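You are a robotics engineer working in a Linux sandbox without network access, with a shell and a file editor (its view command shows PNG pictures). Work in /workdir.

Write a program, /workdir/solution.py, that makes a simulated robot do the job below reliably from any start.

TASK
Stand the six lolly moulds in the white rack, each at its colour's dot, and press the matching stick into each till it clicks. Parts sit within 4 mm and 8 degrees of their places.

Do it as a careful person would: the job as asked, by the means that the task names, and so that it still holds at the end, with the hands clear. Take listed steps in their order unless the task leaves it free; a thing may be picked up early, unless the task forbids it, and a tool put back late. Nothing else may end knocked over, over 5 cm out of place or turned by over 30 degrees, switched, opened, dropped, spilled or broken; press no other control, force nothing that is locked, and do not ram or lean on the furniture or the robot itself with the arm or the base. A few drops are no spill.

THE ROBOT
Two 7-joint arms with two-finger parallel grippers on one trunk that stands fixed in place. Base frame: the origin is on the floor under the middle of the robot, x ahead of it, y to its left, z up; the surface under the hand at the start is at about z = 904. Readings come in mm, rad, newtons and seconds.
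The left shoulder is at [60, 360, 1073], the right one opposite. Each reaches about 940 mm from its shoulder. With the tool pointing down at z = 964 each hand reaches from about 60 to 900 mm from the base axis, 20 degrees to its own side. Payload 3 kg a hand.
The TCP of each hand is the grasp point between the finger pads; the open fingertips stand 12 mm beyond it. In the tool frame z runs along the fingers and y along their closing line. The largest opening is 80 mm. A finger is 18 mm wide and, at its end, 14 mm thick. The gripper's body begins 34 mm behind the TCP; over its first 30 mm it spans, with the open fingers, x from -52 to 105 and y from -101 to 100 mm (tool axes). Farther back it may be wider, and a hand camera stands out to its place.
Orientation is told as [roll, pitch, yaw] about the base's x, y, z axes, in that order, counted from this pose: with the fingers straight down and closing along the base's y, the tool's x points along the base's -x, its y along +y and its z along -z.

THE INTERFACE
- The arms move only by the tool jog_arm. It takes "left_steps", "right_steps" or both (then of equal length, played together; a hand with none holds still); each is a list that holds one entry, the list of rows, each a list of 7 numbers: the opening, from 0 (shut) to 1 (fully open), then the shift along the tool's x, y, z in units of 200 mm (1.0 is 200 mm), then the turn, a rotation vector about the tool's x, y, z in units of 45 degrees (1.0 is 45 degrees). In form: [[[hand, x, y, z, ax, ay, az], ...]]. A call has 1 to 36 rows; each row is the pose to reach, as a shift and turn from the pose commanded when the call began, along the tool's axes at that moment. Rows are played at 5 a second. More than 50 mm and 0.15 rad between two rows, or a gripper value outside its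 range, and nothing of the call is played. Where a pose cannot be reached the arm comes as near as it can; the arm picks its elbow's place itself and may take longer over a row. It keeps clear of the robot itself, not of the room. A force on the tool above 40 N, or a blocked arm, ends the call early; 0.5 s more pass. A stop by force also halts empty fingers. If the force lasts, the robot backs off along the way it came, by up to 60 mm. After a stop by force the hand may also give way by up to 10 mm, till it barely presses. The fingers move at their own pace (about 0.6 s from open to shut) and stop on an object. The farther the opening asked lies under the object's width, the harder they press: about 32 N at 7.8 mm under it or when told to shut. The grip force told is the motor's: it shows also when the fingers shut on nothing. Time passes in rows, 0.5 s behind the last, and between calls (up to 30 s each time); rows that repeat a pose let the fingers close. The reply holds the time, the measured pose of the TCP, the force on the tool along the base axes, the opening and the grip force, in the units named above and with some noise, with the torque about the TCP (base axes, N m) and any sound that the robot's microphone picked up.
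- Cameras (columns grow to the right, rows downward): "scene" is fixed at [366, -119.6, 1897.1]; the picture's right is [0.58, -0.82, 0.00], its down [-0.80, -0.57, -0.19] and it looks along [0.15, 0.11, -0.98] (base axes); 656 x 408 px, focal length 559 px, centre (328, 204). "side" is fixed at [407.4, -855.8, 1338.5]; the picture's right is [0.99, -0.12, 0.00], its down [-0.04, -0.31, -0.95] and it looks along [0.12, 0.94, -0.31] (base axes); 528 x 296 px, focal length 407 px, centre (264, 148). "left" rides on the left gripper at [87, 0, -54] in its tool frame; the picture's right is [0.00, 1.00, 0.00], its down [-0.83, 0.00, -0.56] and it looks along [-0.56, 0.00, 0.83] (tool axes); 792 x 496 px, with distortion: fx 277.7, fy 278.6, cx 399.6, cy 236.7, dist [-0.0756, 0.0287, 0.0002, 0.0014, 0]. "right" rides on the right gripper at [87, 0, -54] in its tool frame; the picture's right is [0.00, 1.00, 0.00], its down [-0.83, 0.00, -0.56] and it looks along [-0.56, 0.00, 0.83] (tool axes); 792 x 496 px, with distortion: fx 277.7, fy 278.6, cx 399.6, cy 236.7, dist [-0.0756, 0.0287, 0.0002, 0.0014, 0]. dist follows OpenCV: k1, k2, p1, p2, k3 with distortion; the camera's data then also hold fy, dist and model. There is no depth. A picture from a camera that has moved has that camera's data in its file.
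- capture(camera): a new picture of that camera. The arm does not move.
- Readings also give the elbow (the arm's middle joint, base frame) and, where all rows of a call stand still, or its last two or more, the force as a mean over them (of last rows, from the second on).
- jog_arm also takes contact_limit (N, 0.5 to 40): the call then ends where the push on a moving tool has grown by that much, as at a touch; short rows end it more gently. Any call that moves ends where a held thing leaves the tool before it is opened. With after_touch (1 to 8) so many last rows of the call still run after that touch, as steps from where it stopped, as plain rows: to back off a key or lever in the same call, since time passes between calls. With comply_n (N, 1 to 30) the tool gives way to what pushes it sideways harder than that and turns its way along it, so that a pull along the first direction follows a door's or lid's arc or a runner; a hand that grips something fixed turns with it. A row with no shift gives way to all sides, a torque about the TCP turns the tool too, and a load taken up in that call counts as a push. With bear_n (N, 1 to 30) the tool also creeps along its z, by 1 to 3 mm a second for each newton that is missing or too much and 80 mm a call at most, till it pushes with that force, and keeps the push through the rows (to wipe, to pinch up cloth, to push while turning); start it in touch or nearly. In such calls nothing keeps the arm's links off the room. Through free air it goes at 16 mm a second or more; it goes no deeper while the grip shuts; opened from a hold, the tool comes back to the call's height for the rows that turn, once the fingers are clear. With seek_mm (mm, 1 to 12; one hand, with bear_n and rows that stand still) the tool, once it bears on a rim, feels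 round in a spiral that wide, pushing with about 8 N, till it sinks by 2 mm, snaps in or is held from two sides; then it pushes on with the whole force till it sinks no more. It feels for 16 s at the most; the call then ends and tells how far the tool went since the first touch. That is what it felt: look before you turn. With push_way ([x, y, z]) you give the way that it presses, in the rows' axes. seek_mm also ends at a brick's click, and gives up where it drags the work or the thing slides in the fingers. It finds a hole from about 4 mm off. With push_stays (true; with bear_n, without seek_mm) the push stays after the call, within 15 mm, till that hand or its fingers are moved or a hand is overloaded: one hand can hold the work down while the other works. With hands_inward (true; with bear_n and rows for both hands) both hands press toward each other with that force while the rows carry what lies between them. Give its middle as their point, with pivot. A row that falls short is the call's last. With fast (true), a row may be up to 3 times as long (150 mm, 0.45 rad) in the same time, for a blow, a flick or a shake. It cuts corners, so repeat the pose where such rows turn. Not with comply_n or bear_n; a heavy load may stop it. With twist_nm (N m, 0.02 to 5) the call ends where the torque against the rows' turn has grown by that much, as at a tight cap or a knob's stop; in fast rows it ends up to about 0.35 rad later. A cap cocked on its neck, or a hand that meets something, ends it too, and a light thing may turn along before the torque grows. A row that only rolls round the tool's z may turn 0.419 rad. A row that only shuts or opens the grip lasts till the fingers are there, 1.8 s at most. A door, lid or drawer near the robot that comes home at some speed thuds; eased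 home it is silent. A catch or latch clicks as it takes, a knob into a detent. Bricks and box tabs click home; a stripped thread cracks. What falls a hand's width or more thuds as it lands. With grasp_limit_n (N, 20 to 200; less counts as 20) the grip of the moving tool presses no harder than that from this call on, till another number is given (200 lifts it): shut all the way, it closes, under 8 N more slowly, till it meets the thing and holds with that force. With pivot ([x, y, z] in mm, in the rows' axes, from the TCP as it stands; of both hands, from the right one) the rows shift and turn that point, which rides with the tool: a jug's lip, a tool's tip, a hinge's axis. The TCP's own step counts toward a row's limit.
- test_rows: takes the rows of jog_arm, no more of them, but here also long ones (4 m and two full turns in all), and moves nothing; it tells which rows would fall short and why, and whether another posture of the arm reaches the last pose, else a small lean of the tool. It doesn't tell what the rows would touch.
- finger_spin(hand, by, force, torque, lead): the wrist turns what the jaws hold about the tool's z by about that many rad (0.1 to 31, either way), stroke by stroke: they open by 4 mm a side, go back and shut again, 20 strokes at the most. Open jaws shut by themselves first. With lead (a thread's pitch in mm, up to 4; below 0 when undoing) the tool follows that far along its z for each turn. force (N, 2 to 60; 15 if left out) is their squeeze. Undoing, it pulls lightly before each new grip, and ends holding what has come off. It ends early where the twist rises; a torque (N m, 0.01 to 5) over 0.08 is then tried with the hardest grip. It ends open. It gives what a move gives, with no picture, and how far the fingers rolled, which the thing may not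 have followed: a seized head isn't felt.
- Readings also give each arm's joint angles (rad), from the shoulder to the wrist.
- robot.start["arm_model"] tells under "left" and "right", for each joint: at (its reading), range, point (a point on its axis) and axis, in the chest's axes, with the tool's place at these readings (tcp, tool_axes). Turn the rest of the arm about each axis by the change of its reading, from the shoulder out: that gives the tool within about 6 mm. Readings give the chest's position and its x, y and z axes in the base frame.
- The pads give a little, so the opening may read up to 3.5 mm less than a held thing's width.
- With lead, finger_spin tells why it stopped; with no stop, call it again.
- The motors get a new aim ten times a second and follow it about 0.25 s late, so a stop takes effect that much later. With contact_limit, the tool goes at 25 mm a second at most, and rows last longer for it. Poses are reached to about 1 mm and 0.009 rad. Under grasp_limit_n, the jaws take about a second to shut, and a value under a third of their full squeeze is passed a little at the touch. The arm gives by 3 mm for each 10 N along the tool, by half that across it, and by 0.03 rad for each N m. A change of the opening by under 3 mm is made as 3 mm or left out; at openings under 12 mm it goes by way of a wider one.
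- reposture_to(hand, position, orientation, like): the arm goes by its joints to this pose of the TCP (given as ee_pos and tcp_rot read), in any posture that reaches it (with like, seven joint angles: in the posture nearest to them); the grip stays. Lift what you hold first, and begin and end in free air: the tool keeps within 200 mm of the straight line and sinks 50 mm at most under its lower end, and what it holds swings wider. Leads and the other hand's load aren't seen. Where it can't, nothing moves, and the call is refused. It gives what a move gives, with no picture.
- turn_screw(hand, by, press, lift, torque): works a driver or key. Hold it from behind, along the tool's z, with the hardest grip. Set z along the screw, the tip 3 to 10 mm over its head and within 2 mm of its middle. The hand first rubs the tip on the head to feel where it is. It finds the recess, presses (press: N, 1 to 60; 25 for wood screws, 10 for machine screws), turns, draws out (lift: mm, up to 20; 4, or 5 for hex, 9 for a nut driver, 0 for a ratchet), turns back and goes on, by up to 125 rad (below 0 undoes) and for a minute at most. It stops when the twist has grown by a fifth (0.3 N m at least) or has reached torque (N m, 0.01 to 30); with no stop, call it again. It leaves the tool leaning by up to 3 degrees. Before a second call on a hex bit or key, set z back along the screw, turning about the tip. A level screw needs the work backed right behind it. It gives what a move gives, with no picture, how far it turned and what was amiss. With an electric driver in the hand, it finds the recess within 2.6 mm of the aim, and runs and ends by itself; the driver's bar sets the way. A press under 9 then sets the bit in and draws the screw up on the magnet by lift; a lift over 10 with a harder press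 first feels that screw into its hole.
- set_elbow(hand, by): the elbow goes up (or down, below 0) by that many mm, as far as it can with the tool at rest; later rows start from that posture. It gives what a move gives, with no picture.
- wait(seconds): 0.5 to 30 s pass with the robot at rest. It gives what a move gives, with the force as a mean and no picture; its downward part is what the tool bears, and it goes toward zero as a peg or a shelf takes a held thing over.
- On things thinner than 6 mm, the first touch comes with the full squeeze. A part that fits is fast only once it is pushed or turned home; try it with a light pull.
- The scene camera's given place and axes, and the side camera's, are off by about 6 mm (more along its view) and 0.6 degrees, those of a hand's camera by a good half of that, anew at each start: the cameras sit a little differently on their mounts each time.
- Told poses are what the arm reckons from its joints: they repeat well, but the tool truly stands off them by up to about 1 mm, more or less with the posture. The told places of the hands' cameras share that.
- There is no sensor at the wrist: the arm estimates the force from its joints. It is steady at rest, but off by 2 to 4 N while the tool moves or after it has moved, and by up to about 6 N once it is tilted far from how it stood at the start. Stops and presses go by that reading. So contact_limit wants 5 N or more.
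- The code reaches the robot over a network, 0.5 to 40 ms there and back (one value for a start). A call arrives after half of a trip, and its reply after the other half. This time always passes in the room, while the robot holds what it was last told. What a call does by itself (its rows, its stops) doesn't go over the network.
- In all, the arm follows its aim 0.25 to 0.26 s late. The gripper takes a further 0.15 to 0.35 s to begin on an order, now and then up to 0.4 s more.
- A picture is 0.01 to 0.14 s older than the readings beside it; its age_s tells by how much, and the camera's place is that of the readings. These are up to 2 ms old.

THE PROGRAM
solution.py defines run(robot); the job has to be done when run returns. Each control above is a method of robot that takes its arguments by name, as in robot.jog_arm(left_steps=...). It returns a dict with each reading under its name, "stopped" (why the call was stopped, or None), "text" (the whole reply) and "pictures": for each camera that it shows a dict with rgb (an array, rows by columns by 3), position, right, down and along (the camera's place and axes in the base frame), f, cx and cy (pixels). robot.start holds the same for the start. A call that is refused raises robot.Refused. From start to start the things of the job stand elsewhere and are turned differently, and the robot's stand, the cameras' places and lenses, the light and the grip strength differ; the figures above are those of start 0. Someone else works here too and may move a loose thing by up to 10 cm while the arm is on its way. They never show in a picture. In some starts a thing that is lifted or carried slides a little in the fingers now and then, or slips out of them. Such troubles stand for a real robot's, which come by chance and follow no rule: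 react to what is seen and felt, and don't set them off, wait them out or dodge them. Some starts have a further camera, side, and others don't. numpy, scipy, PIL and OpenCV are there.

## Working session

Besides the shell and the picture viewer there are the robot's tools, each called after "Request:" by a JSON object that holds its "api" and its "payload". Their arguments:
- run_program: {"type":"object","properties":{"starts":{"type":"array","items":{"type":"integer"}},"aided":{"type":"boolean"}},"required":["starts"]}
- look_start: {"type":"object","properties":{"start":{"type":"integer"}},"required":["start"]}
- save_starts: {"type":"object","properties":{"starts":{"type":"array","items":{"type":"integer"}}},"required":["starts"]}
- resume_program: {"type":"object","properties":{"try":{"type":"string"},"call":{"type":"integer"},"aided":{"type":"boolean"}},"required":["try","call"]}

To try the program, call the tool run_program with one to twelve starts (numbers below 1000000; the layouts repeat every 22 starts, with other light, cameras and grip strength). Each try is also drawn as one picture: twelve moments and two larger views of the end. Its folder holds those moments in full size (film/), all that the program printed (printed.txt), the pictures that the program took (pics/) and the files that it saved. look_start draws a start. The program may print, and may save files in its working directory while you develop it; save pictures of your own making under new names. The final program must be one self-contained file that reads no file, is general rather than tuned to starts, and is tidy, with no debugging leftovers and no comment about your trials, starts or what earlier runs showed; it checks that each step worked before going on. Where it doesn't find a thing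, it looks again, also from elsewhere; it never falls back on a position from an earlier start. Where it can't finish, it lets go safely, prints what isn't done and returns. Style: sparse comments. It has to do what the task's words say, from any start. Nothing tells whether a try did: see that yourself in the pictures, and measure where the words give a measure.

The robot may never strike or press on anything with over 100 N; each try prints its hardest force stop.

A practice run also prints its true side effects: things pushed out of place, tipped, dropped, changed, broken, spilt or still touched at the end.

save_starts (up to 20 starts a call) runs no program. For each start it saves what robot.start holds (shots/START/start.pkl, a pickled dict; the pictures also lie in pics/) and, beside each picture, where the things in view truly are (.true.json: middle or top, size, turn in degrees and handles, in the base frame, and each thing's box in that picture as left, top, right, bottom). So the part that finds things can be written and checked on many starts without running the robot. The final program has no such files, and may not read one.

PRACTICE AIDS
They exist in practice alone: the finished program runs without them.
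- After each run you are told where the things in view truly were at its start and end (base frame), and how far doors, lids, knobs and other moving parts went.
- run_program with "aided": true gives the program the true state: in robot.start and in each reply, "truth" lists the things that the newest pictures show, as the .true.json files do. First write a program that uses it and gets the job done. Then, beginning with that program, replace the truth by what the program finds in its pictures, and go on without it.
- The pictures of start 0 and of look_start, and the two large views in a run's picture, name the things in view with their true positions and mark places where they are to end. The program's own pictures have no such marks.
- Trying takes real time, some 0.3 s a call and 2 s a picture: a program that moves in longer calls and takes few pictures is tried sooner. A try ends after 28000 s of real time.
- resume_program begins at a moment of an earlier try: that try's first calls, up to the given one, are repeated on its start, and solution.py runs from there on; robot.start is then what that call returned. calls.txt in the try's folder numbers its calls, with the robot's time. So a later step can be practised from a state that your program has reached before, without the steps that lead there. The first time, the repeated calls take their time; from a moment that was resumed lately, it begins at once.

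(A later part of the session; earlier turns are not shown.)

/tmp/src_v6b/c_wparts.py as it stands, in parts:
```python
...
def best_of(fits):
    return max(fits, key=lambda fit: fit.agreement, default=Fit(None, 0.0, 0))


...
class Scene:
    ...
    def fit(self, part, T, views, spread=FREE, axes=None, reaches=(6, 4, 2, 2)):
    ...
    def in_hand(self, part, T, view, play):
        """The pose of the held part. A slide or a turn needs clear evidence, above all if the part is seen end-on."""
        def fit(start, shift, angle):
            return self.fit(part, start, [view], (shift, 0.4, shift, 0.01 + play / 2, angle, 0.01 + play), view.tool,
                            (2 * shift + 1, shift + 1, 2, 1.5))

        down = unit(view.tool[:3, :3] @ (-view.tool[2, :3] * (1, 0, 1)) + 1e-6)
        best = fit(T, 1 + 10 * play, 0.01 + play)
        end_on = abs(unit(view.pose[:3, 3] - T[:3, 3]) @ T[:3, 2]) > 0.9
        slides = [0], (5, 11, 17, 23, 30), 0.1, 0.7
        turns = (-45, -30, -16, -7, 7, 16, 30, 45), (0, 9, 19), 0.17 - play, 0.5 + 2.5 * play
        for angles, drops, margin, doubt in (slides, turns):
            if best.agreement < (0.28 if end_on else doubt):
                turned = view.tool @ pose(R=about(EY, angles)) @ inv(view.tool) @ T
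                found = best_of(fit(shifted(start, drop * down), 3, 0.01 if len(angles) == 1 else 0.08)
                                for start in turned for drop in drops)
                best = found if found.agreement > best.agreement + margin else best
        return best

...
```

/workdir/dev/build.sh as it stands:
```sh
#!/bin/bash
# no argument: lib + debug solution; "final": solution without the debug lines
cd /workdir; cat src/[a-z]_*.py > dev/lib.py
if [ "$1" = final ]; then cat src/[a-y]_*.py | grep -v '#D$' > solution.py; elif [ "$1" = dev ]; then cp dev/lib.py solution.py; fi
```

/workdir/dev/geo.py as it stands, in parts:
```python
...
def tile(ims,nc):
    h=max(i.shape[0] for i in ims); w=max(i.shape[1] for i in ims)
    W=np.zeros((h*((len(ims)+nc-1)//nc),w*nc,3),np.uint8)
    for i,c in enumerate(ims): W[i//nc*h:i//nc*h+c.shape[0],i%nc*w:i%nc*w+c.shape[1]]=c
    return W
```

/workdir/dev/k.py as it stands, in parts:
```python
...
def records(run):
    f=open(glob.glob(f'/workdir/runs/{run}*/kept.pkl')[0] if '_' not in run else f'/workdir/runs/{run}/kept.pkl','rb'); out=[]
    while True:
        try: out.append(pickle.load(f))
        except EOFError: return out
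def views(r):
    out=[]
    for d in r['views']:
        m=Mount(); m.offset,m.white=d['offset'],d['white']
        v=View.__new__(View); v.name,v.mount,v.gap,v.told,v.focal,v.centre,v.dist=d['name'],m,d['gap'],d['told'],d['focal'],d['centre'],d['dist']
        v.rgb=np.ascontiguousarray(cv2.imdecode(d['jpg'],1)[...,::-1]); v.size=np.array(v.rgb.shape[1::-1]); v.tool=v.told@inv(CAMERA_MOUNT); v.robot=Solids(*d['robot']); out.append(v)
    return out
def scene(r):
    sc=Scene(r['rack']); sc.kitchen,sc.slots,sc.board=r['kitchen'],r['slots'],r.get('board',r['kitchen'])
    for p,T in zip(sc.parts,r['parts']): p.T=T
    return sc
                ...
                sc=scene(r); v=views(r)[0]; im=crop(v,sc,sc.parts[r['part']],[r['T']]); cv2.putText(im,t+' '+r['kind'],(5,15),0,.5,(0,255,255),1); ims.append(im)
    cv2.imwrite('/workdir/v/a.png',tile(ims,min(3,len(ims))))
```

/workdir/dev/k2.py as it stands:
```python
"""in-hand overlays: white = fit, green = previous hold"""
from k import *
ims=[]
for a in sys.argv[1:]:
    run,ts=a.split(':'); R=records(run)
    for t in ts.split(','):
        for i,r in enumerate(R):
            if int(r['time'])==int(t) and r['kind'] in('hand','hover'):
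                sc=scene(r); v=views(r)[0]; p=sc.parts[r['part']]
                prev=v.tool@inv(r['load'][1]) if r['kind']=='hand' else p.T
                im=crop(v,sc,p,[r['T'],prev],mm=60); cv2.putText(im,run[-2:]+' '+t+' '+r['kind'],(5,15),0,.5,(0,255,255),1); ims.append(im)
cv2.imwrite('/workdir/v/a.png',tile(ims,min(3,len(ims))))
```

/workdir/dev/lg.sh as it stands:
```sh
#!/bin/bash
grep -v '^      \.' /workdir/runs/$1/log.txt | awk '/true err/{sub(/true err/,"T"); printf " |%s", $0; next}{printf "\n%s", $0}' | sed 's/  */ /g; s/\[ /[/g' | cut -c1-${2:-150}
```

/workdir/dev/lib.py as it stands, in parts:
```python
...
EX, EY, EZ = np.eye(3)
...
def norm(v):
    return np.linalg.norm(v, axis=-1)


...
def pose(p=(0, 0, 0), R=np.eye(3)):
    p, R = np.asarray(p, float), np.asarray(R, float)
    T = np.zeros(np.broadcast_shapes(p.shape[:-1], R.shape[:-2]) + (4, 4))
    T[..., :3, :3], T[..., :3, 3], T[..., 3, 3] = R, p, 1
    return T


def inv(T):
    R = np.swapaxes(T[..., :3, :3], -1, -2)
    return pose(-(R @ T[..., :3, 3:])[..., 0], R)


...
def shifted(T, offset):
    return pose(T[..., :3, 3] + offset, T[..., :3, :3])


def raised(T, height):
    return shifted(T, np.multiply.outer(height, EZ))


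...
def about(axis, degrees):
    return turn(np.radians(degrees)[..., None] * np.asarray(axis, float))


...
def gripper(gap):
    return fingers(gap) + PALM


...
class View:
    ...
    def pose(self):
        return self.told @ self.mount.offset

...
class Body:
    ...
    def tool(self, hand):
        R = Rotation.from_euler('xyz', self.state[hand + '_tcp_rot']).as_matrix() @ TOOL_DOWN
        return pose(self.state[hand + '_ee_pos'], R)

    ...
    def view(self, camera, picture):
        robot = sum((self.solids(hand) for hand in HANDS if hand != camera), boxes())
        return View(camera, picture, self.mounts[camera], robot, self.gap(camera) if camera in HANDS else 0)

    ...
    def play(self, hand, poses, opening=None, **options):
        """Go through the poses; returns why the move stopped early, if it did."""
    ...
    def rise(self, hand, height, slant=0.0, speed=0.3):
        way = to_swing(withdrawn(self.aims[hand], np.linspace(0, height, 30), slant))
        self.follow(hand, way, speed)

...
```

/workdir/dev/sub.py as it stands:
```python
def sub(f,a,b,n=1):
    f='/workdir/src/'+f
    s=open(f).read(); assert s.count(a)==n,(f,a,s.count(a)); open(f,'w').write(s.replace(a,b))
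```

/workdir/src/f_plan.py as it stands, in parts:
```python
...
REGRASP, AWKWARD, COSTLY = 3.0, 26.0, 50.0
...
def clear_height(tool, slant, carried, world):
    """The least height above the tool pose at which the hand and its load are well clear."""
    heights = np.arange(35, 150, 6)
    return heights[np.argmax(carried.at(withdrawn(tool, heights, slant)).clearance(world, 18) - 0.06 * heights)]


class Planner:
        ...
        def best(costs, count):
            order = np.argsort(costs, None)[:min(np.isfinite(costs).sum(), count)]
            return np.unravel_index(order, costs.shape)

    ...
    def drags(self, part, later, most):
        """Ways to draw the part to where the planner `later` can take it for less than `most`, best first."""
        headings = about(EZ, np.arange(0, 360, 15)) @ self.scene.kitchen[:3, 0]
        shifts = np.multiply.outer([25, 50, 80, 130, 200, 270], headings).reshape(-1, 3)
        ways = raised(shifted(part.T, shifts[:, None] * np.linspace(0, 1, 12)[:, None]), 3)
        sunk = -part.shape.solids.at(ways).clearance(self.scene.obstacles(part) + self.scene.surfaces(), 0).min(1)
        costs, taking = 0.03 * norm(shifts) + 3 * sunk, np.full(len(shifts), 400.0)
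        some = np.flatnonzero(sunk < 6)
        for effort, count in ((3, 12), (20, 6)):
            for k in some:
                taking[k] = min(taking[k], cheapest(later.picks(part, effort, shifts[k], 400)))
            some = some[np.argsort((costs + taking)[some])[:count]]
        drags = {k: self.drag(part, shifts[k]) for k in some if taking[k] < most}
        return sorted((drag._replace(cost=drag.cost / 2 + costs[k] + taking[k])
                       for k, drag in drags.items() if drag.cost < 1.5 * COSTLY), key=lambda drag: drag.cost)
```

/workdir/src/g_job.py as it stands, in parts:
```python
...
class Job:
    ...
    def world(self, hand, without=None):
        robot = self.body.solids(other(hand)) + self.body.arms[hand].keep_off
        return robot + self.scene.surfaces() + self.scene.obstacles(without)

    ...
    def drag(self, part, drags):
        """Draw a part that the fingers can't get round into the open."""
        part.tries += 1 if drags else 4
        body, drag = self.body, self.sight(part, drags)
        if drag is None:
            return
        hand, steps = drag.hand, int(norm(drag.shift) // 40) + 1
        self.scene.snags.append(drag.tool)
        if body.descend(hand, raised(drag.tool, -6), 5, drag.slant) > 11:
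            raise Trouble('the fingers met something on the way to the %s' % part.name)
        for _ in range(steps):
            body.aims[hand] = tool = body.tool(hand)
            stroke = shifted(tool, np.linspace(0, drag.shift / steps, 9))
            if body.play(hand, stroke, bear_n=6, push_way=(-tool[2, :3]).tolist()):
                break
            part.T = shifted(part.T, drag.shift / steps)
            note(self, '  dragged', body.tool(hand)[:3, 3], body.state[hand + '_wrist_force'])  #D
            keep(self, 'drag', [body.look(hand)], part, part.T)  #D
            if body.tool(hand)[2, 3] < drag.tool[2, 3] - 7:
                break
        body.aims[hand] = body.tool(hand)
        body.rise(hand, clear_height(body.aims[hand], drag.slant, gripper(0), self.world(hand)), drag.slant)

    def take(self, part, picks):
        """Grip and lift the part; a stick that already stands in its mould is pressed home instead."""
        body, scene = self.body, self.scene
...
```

```bash
cd /workdir; for r in 030_start1017 030_start49; do echo == $r; bash dev/lg.sh $r 170 | grep -E -A3 'yellow mould|TROUBLE|survey|dragged' | grep -vE '^--' | head -70; done
```

```text
== 030_start1017
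30 survey [704.4 -144.6 914.7] []
30 pressing? orange mould 10.8 10.9
30 pressing? yellow mould inf inf
64 take yellow mould right cost 49.8 tilt 35 yaw 95 DRAG [0. -50. -0.] op 0
64 hover 0.87 74 [0.6 0.1 -0. -0.1 0. -0.4] | T [0.6 0.1 0.9] tilt 88/88
67 TROUBLE the fingers met something on the way to the yellow mould
101 survey [704. -144.6 914.7] []
101 pressing? orange mould 10.7 10.8
101 pressing? yellow mould inf inf
135 take yellow mould right cost 55.7 tilt 35 yaw 96 DRAG [0.1 -80. -0. ] op 0
135 hover 0.88 76 [0.1 -1.9 -0.2 -0.2 0.1 0.6] | T [0.3 -1.5 0.6] tilt 88/88
141 dragged [860.3 30.7 940.2] [-3.3, 3.9, 6.5] | T [1.4 -8.1 0.6] tilt 88/88
144 dragged [860. 4.3 939. ] [-6.1, 3.4, 6.7] | T [0.4 -28.8 0.6] tilt 88/88
146 dragged [861.1 -24.1 938.4] [-4.2, 0.8, 2.7] | T [-0.6 -55.5 0.6] tilt 88/88
153 TROUBLE the right hand did not arrive
179 survey [703.6 -152.2 914.7] []
179 pressing? orange mould 10.7 10.8
179 pressing? yellow mould inf inf
215 take yellow mould right cost 26.9 tilt 36 yaw -139 DRAG [6.5 -24.1 -0. ] op 0
215 hover 0.92 110 [-0.4 0.1 0.1 0. -0. 0.2] | T [0.6 0.6 1. ] tilt 88/88
221 dragged [881.6 -12.8 937. ] [-3.6, 2.0, 5.2] | T [-4. 1.5 0.9] tilt 88/88
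259 survey [704.2 -151.9 914.7] []
259 pressing? orange mould 10.9 10.8
259 pressing? yellow mould 23.4 21.0
259 pressing? purple mould 8.4 6.5
259 pressing? red stick 10.9 11.6
297 take blue mould right cost 2.6 tilt 15 yaw -92 [0. 0. 30.] w 23.0 op 35
579 take yellow mould right cost 20.8 tilt 29 yaw -147 [0. -14.9 -30.1] w 39.0 op 62
579 hover 0.90 122 [-0.5 -0. -0.3 0.2 -0.1 -0.3] | T [-0. 0.6 0.6] tilt 88/88
584 gap 32.7
586 hand 0.82 143 [9.2 -0.1 5. 0.3 0.3 0.5] | T [0.1 1. 0.6] tilt 87/88
620 take yellow mould left cost 4.5 tilt 43 yaw -170 [0. -8.5 30. ] w 39.0 op 51
620 hover 0.90 114 [0.6 -0.3 0.5 0. -0.2 0.4] | T [0.9 -0.1 1.3] tilt 88/88
624 gap 38.4
626 hand 0.82 145 [-0.6 -0. 0.1 0. -0.3 -0.1] | T [0.7 0.1 0.4] tilt 88/88
652 take yellow mould right cost 0.0 tilt 0 yaw 10 [0. 0. 30.] w 23.0 op 35
652 hover 0.84 117 [-1.1 0.9 -0.2 -0. -0.2 -0.4] | T [0.2 0.1 0.4] tilt 0/0
656 gap 21.9
657 hand 0.85 156 [0.5 -0.1 0.1 -0.1 0.6 0. ] | T [0.3 0.4 -0.2] tilt 0/0
893 survey [704.1 -152.5 914.7] []
== 030_start49
30 survey [703.1 -145.4 913.9] []
30 pressing? orange mould 10.8 10.8
30 pressing? yellow mould inf inf
62 refused inf 0.0
64 take yellow mould right cost 50.4 tilt 37 yaw 94 DRAG [0. -80. -0.] op 0
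64 hover 0.85 69 [0.1 -1.1 -0.2 -0.2 0.1 0.1] | T [-1.6 -0.9 -0.3] tilt 88/88
72 dragged [860.3 32.4 939. ] [-2.0, 6.2, 6.9] | T [1.5 -5.6 -0.3] tilt 88/88
74 dragged [860.9 6. 938.9] [-0.7, 6.9, 5.2] | T [2.5 -8.3 -0.3] tilt 88/88
77 dragged [861.4 -20.4 939. ] [0.1, 6.4, 6.9] | T [2.5 -8.9 -0.3] tilt 88/88
79 TROUBLE the right hand did not arrive
83 TROUBLE the right hand did not arrive
112 survey [703.4 -152.2 913.9] []
112 pressing? orange mould 10.8 10.9
112 pressing? yellow mould 21.0 19.2
112 pressing? purple mould 8.1 6.4
112 pressing? red stick 10.8 11.8
149 take blue mould right cost 2.3 tilt 15 yaw -91 [0. 0. 30.] w 23.0 op 35
332 TROUBLE there is no free way with the orange mould
344 put stop cost 3.3 tilt 30 yaw -80 [414.1 -65.4 943.7] False
381 survey [703.4 -152.3 913.9] []
381 pressing? yellow mould 21.7 inf
400 refused inf 0.0
403 take yellow mould right cost 21.8 tilt 25 yaw 26 [0. -16.1 -13.9] w 39.0 op 80
403 hover 0.71 59 [-1. -0.2 -0.3 -0.2 0.1 -0.3] | T [-1.9 -1. -0.4] tilt 88/88
407 gap 32.7
409 hand 0.22 85 [0. 0.4 0.8 -0.8 0.3 -0.3] | T [-28.5 -13.6 -4.6] tilt 90/87
420 TROUBLE the yellow mould does not show in the hand
429 put stop cost 7.8 tilt 26 yaw 140 [429.1 -265.4 913.8] False
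469 survey [703.4 -152.2 913.9] []
469 pressing? red stick 21.3 11.8
490 take orange mould right cost 0.0 tilt 0 yaw 101 [0. 0. 30.] w 23.0 op 35
490 hover 0.77 111 [0.1 0.3 -0.1 -0.1 0.1 -1.5] | T [0. 0.2 -0.5] tilt 0/0
533 take yellow mould left cost 4.5 tilt 43 yaw 141 [0. -8.5 21. ] w 39.0 op 51
533 hover 0.92 115 [0. 0.2 0.2 0. 0.1 -0.2] | T [-1.4 0.3 -0. ] tilt 88/88
538 gap 37.6
539 hand 0.83 130 [0.4 0.3 -0.3 -0.3 0. 0.2] | T [-0.8 -0.6 0.1] tilt 88/88
566 take yellow mould right cost 0.0 tilt 0 yaw 10 [0. 0. 30.] w 23.0 op 35
566 hover 0.84 111 [-0.2 -0.2 -0.1 -0.1 0.2 0. ] | T [-0.2 -0.6 -0.4] tilt 0/0
570 gap 22.1
571 hand 0.83 140 [0.5 0. 0.1 -0.3 0.4 0. ] | T [-0.6 -0.1 -0.6] tilt 1/0
933 survey [703.5 -154. 913.9] []
```

```bash
cd /workdir; awk '$1==64 && $2=="take"{f=1} f{print} $2=="survey" && $1>170{exit}' runs/030_start1017/log.txt | sed 's/  */ /g' | cut -c1-170 | grep -v 'drift' | head -70; echo; awk '$1==64 && $2=="take"{f=1} f{print} $2=="survey" && $1>100{exit}' runs/030_start49/log.txt | sed 's/  */ /g' | cut -c1-170 | head -30; cd dev; export OMP_NUM_THREADS=1; cat > t_im.py <<'E'
from k import *
ims=[]
for a in sys.argv[1:]:
    run,ts=a.split(':'); R=records(run)
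    for t in ts.split(','):
        for r in R:
            if int(r['time'])==int(t) and r['views']:
                v=views(r)[0]; im=np.ascontiguousarray(v.rgb[...,::-1]); cv2.putText(im,run[-2:]+' '+t+' '+r['kind'],(5,15),0,.5,(0,255,255),1); ims.append(im)
cv2.imwrite('/workdir/v/a.png',tile(ims,min(2,len(ims))))
E
python t_im.py 030_start1017:135,141,146 030_start49:77
```

```text
64 take yellow mould right cost 49.8 tilt 35 yaw 95 DRAG [ 0. -50. -0.] op 0
64 hover 0.87 74 [ 0.6 0.1 -0. -0.1 0. -0.4]
 true err [0.6 0.1 0.9] tilt 88/88
 . 67.7 r n13 [863. 55. 938.] e[-13.2 -10.8 34.2] F[-0.7 -0.1 -1.7] g0.0 stopped in row 9 (right hand): the force on the tool changed by as much as was asked; the 
67 TROUBLE the fingers met something on the way to the yellow mould
 . 69.1 r n1 [850. 45. 972.] e[0.2 0.5 0.8] F[-1.4 -1.8 -1. ] g6.0 
 . 70.8 r n6 [ 834. 33. 1013.] e[ 1. -0.4 1. ] F[-0.2 0.7 -1. ] g6.0 
 . 75.0 r n18 [ 330. -430. 1194.] e[-0.3 2.2 1.8] F[ 0. -0.6 0.2] g79.5 
 . 78.7 l n16 [ 727. 15. 1117.] e[-1.2 -0.3 -1.8] F[ 1. -0.5 1.2] g80.1 
 . 81.8 l n12 [ 722. -2. 1110.] e[-0.2 0.1 0.3] F[0.2 0.2 1.8] g80.1 
 . 84.7 l n11 [ 681. -50. 1120.] e[-0.3 0.3 -0.2] F[-0.1 0.3 2. ] g80.1 
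 . 87.2 l n10 [ 500. -18. 1155.] e[-0.4 1. -0.9] F[-0.2 -0.7 1.4] g80.1 
 . 90.4 l n13 [ 330. 430. 1194.] e[-1.2 -0.6 0.8] F[1. 0.2 1.1] g80.1 
 . 92.6 r n8 [ 500. -272. 1155.] e[-0.3 1.9 1.5] F[1. 0.2 0.3] g79.5 
 . 95.3 r n10 [ 693. -231. 1120.] e[-0.2 -0.9 0.2] F[-0.7 -0.7 -0.6] g79.5 
 . 98.1 r n11 [ 801. -244. 1110.] e[-0.5 -0.4 0.4] F[-0.5 -0.7 0.5] g79.5 
 . 101.0 r n12 [ 767. -283. 1117.] e[-0.2 -0.9 0. ] F[ 0.6 -0.1 -0.6] g79.5 
101 survey [ 704. -144.6 914.7] []
101 pressing? orange mould 10.7 10.8
101 pressing? yellow mould inf inf
 . 132.5 r n1 [ 767. -284. 1117.] e[-0.3 0.5 0. ] F[-0.6 -0.6 -0.4] g79.5 0.03
 . 135.0 r n10 [ 829. 34. 1015.] e[0. 0.3 0.4] F[-2.8 -0.8 0.1] g0.0 
135 take yellow mould right cost 55.7 tilt 35 yaw 96 DRAG [ 0.1 -80. -0. ] op 0
135 hover 0.88 76 [ 0.1 -1.9 -0.2 -0.2 0.1 0.6]
 true err [ 0.3 -1.5 0.6] tilt 88/88
 . 139.6 r n13 [862. 55. 937.] e[-0.5 -0.1 2.6] F[-0.7 -0.9 3.2] g0.0 
 . 141.9 r n9 [862. 29. 940.] e[-1.7 2. 0.1] F[-3.3 3.9 6.5] g0.0 
141 dragged [860.3 30.7 940.2] [-3.3, 3.9, 6.5]
 true err [ 1.4 -8.1 0.6] tilt 88/88
 . 144.2 r n9 [860. 4. 940.] e[-0.3 0.3 -1.2] F[-6.1 3.4 6.7] g0.0 
144 dragged [860. 4.3 939. ] [-6.1, 3.4, 6.7]
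 true err [ 0.4 -28.8 0.6] tilt 88/88
 . 146.6 r n9 [860. -22. 939.] e[ 1.1 -1.7 -0.6] F[-4.2 0.8 2.7] g0.0 
146 dragged [861.1 -24.1 938.4] [-4.2, 0.8, 2.7]
 true err [ -0.6 -55.5 0.6] tilt 88/88
 . 148.9 r n9 [ 826. -50. 1015.] e[ 0.8 -1.6 -2.5] F[-1.1 -0.8 -1.4] g0.0 
 . 153.0 r n17 [ 330. -430. 1194.] e[-0.1 -4. -9.2] F[1.3 0. 0.2] g79.8 
153 TROUBLE the right hand did not arrive
 . 156.8 l n16 [ 738. 37. 1117.] e[ 0.8 1.2 -0.8] F[-0.1 0.2 1.6] g80.1 
 . 160.1 l n14 [ 705. -6. 1110.] e[-0.9 0.7 1. ] F[ 0.1 -0.6 0.4] g80.1 
 . 162.1 l n7 [ 666. -20. 1120.] e[0.4 0.4 0. ] F[0.5 0.2 2.8] g80.1 
 . 163.8 l n1 [ 666. -20. 1119.] e[-0. 0.1 0.3] F[1.7 0.9 2.3] g80.1 0.03
 . 166.1 l n9 [ 486. -19. 1155.] e[-0.1 0.5 0.4] F[ 0.9 -0.5 1.7] g80.1 
 . 169.3 l n13 [ 330. 430. 1194.] e[-0.7 -0.3 1.3] F[-1.2 -0.4 2.9] g80.1 
 . 171.3 r n7 [ 486. -271. 1155.] e[ 0.2 -3.5 -6.9] F[ 0.4 -0.1 -1. ] g79.8 
 . 173.7 r n9 [ 666. -269. 1120.] e[ 0.2 -1. 1.1] F[-1.4 -0.3 -2.3] g79.8 
 . 175.6 r n7 [ 796. -232. 1110.] e[-0.6 -0.4 -0.1] F[-1.4 -0.8 -1.3] g79.8 
 . 179.0 r n14 [ 779. -307. 1117.] e[ 0.6 -0.2 0.8] F[-2. -0.1 -0.2] g79.8 
179 survey [ 703.6 -152.2 914.7] []

64 take yellow mould right cost 50.4 tilt 37 yaw 94 DRAG [ 0. -80. -0.] op 0
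64 hover 0.85 69 [ 0.1 -1.1 -0.2 -0.2 0.1 0.1]
 true err [-1.6 -0.9 -0.3] tilt 88/88
 . 70.0 r n14 [862. 55. 937.] e[0.2 0.3 3. ] F[ 2.4 0.4 -1.5] g0.0 stopped in row 14 (right hand): the force on the tool changed by as much as was asked; the 
 . 72.4 r n9 [862. 29. 940.] e[-2.1 3.4 -0.8] F[-2. 6.2 6.9] g0.0 
72 dragged [860.3 32.4 939. ] [-2.0, 6.2, 6.9]
 true err [ 1.5 -5.6 -0.3] tilt 88/88
 . 74.8 r n9 [860. 6. 939.] e[ 0.6 0.3 -0.1] F[-0.7 6.9 5.2] g0.0 
74 dragged [860.9 6. 938.9] [-0.7, 6.9, 5.2]
 true err [ 2.5 -8.3 -0.3] tilt 88/88
 . 77.1 r n9 [861. -21. 939.] e[0.5 0.3 0.1] F[0.1 6.4 6.9] g0.0 
77 dragged [861.4 -20.4 939. ] [0.1, 6.4, 6.9]
 true err [ 2.5 -8.9 -0.3] tilt 88/88
 . 79.5 r n9 [ 826. -50. 1016.] e[ 1.6 -3.9 -7.5] F[ 3. 0.7 -4.2] g0.0 
79 TROUBLE the right hand did not arrive
 . 83.5 r n17 [ 330. -430. 1194.] e[ 2.4 -8.4 -12.7] F[ 0.5 -0.6 -1.9] g80.0 
83 TROUBLE the right hand did not arrive
 . 87.3 l n16 [ 718. 4. 1116.] e[-0.9 -2.2 0.3] F[-2.9 -0.8 -1.5] g80.0 
 . 90.7 l n14 [ 716. 6. 1109.] e[ 0.7 -0.3 0. ] F[-3.7 0.5 -4.1] g80.0 
 . 93.3 l n10 [ 676. -37. 1119.] e[-0.5 -0.1 -1. ] F[-1.1 0.5 -1.3] g80.0 
 . drift 0.65 room 29 sway 15
 . 95.1 l n1 [ 676. -37. 1118.] e[0.2 0.3 0.5] F[-2.5 -0.3 -2.8] g80.0 0.02
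 . 97.8 l n11 [ 484. -14. 1154.] e[-0. 0.2 -0.4] F[-2.3 0.6 -3.3] g80.0 
 . 101.0 l n13 [ 330. 430. 1194.] e[0. 0.1 0.6] F[-2.3 -1.5 -1. ] g80.0 
 . 103.2 r n7 [ 484. -277. 1154.] e[ 0.3 0.6 -0.8] F[-0.4 -0.7 1. ] g80.0 
 . 106.0 r n11 [ 676. -254. 1119.] e[-0.3 0.2 -0.9] F[-0.4 -0.2 1.4] g80.0 
 . 108.6 r n10 [ 793. -249. 1109.] e[0. 0.2 0.1] F[-1.6 -0.5 0.7] g80.0 
 . 112.0 r n14 [ 757. -274. 1116.] e[0.6 0.9 0.3] F[ 1.4 -0.2 1.5] g80.0 
112 survey [ 703.4 -152.2 913.9] []
```

View /workdir/v/a.png

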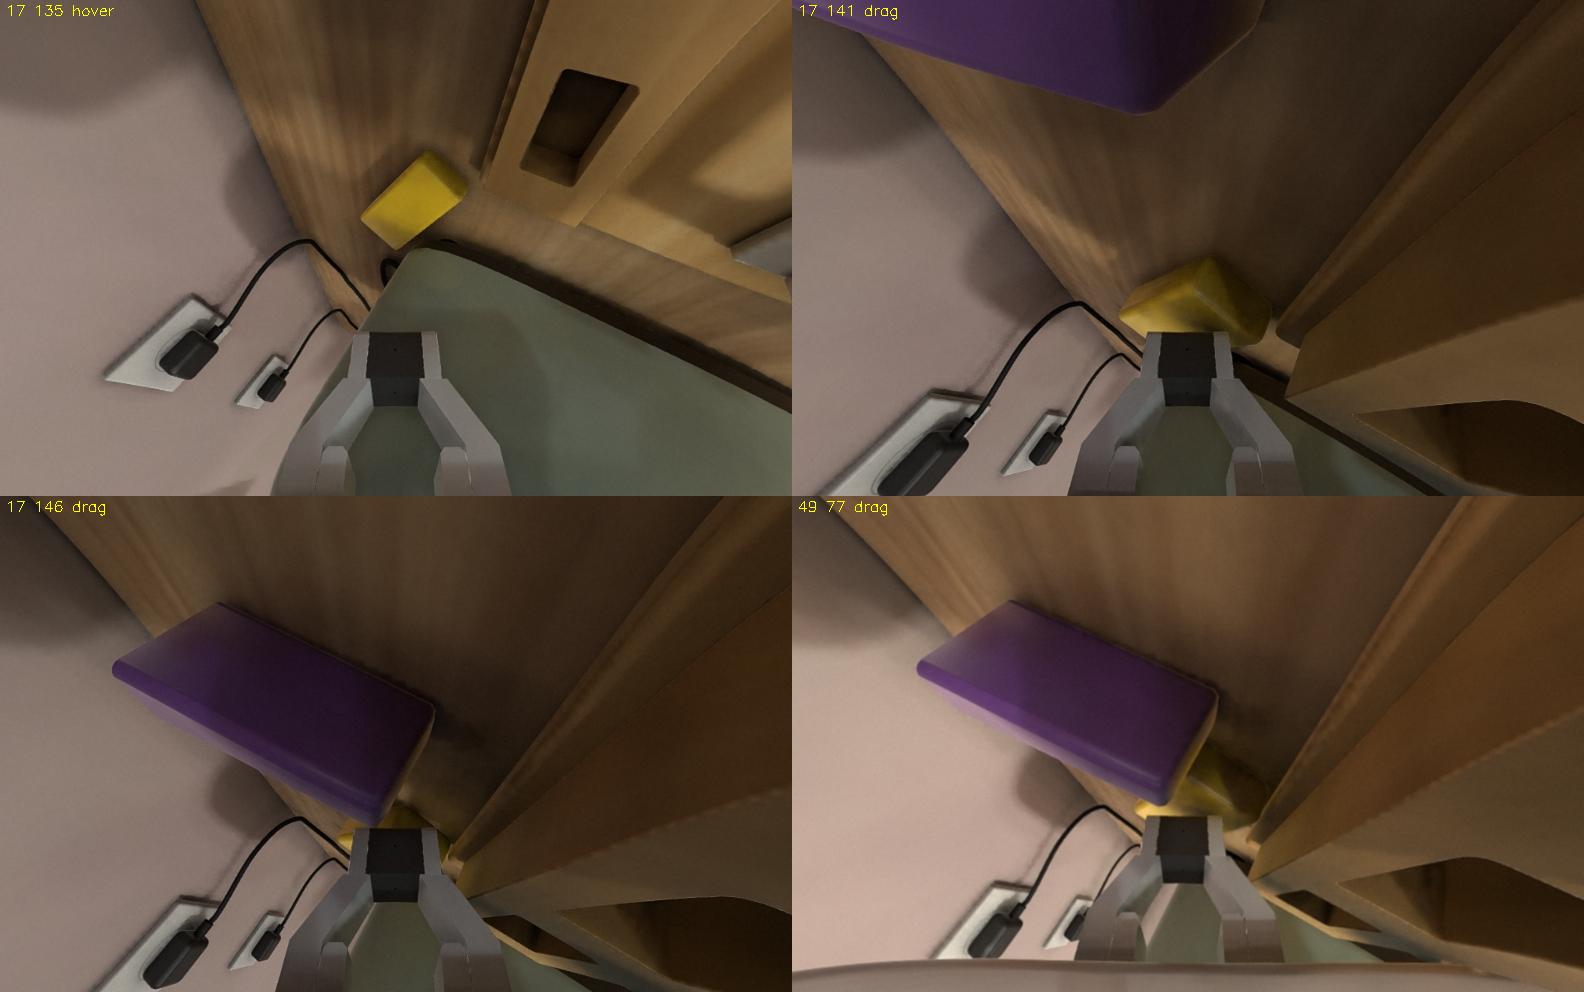

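```bash
cd /workdir; bash dev/lg.sh 030_start49 190 | awk '$1>=280 && $1<=470'; cd dev; export OMP_NUM_THREADS=1; python k2.py 030_start49:403,409,419,420 030_start1017:586
```

```text
284 take orange mould right cost 10.6 tilt 11 yaw 68 [13.5 0. -12.6] w 23.0 op 50
284 hover 0.87 106 [0.1 0.4 -0.3 -0.1 -0.6 -0.5] | T [-0.9 0.1 -0.5] tilt 88/88
289 gap 19.1
291 hand 0.63 175 [1.4 -0.3 -0.4 0.3 1.8 -2.2] | T [-0.5 -0.5 -1.3] tilt 88/88
301 put stop cost 5.0 tilt 3 yaw 8 [414.1 -65.4 921.9] False
301 hand 0.76 175 [0.1 -0. -0.2 -0.1 -0.1 0. ] | T [-0.1 -0.3 -0.1] tilt 88/88
321 take orange mould left cost 2.0 tilt 58 yaw -170 [12. 0. 30.] w 23.0 op 35
321 hover 0.87 90 [0.3 1.1 0.1 -0.1 0.1 -0.2] | T [-0.6 -0.3 -0.1] tilt 88/88
325 gap 22.2
327 hand 0.82 121 [-0.1 0.2 0.2 -0.3 -0.1 0.2] | T [-0.6 0.1 0.2] tilt 88/88
330 refused 0.005854003112433936 -33.933473063743875
332 refused 0.012551629196452937 -34.201440682720516
332 TROUBLE there is no free way with the orange mould
344 put stop cost 3.3 tilt 30 yaw -80 [414.1 -65.4 943.7] False
381 survey [703.4 -152.3 913.9] []
381 pressing? yellow mould 21.7 inf
400 refused inf 0.0
403 take yellow mould right cost 21.8 tilt 25 yaw 26 [0. -16.1 -13.9] w 39.0 op 80
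403 hover 0.71 59 [-1. -0.2 -0.3 -0.2 0.1 -0.3] | T [-1.9 -1. -0.4] tilt 88/88
407 gap 32.7
409 hand 0.22 85 [0. 0.4 0.8 -0.8 0.3 -0.3] | T [-28.5 -13.6 -4.6] tilt 90/87
420 put stop cost 7.8 tilt 26 yaw 140 [429.1 -265.4 913.8] False
420 hand 0.10 85 [-0. -0. 0.1 0. -0. 0. ] | T [22.7 -20.6 -4.9] tilt 88/86
420 TROUBLE the yellow mould does not show in the hand
429 put stop cost 7.8 tilt 26 yaw 140 [429.1 -265.4 913.8] False
469 survey [703.4 -152.2 913.9] []
469 pressing? red stick 21.3 11.8
```

View /workdir/v/a.png

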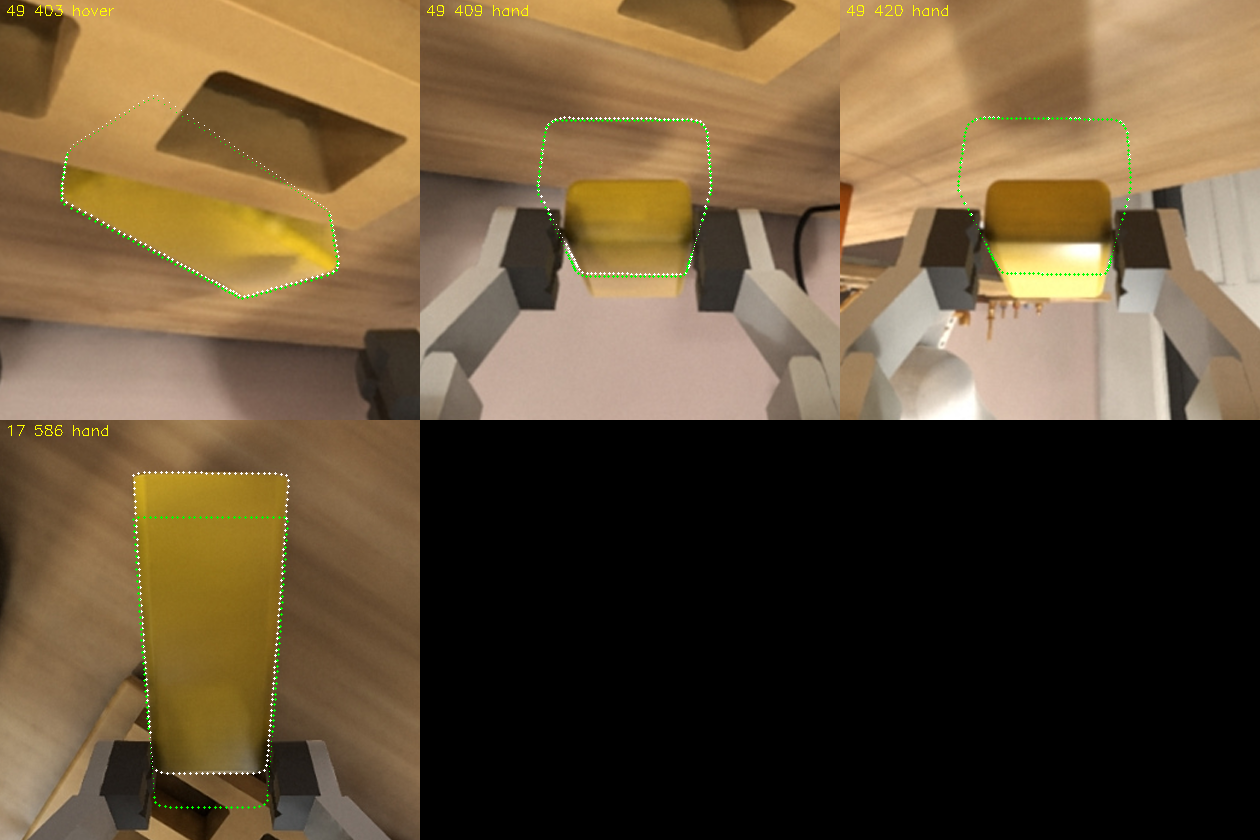

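```bash
cd /workdir/dev; python - <<'E'
from sub import sub
sub('f_plan.py','''        return sorted((drag._replace(cost=drag.cost / 2 + costs[k] + taking[k])
                       for k, drag in drags.items() if drag.cost < 1.5 * COSTLY), key=lambda drag: drag.cost)
''','''        return sorted((drag._replace(cost=drag.cost + costs[k] + taking[k]) for k, drag in drags.items()
                       if drag.cost < min(most, 1.5 * COSTLY)), key=lambda drag: drag.cost)
''')
sub('g_job.py','''        body.aims[hand] = body.tool(hand)
        body.rise(hand, clear_height(body.aims[hand], drag.slant, gripper(0), self.world(hand)), drag.slant)
''','''        body.aims[hand] = body.tool(hand)
        body.play(hand, raised(body.aims[hand], np.array([6, 12, 12])))
        body.aims[hand] = body.tool(hand)
        body.rise(hand, clear_height(body.aims[hand], drag.slant, gripper(0), self.world(hand)), drag.slant)
''')
sub('c_wparts.py','''        slides = [0], (5, 11, 17, 23, 30), 0.1, 0.7
        turns = (-45, -30, -16, -7, 7, 16, 30, 45), (0, 9, 19), 0.17 - play, 0.5 + 2.5 * play
        for angles, drops, margin, doubt in (slides, turns):
            if best.agreement < (0.28 if end_on else doubt):
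                turned = view.tool @ pose(R=about(EY, angles)) @ inv(view.tool) @ T
                found = best_of(fit(shifted(start, drop * down), 3, 0.01 if len(angles) == 1 else 0.08)
                                for start in turned for drop in drops)
''','''        slides = [0], np.outer((5, 11, 17, 23, 30), down), 0.1, 0.7
        squeezes = [0], np.outer((-16, -8, 8, 16, 24, 32), T[:3, 2]), 0.15, 6 * play
        turns = (-45, -30, -16, -7, 7, 16, 30, 45), np.outer((0, 9, 19), down), 0.17 - play, 0.5 + 2.5 * play
        for angles, shifts, margin, doubt in (slides, squeezes, turns):
            if best.agreement < (min(doubt, 0.28) if end_on else doubt):
                turned = view.tool @ pose(R=about(EY, angles)) @ inv(view.tool) @ T
                found = best_of(fit(shifted(start, shift), 3, 0.01 if len(angles) == 1 else 0.08)
                                for start in turned for shift in shifts)
''')
E
cd ..; bash dev/build.sh; cd dev; cat > t_hand4.py <<'E'
from k import *
import os
np.set_printoptions(precision=1,suppress=True,linewidth=200)
for run in sys.argv[1:]:
    R=records(run); prev=None
    for r in R:
        if r['kind']=='hand' and prev=='hover':
            sc=scene(r); v=views(r)[0]; p=sc.parts[r['part']]
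            old=sc.in_hand(p,v.tool@inv(r['load'][1]),v,0.08)
            t=r['truth'].get(p.name)
            d=norm(old.T[:3,3]-r['T'][:3,3])
            if t and (d>2 or old.agreement<0.45): print(run,int(r['time']),p.name,'%.2f'%old.agreement,'now',old.T[:3,3]-t['centre'],'was',r['T'][:3,3]-t['centre'],flush=True)
        if r['kind']!='check': prev=r['kind']
E
export OMP_NUM_THREADS=1; python t_hand4.py 030_start49 029_start1031 026_start60 026_start61 > /tmp/o1 & python t_hand4.py 030_start1017 026_start62 026_start64 026_start79 > /tmp/o2; wait; cat /tmp/o1 /tmp/o2
```

```text
030_start49 409 yellow mould 0.57 now [ 0.6  0.9 -2.3] was [-28.5 -13.6  -4.6]
026_start60 257 purple mould 0.76 now [-0.3 -0.1  0.1] was [-2.8 -0.3 -1.2]
026_start61 174 red mould 0.70 now [ 1.2  2.5 -3.2] was [ 0.7  0.1 -0.7]
```

```bash
cd /workdir; bash dev/build.sh dev
```

```text
(no output)
```

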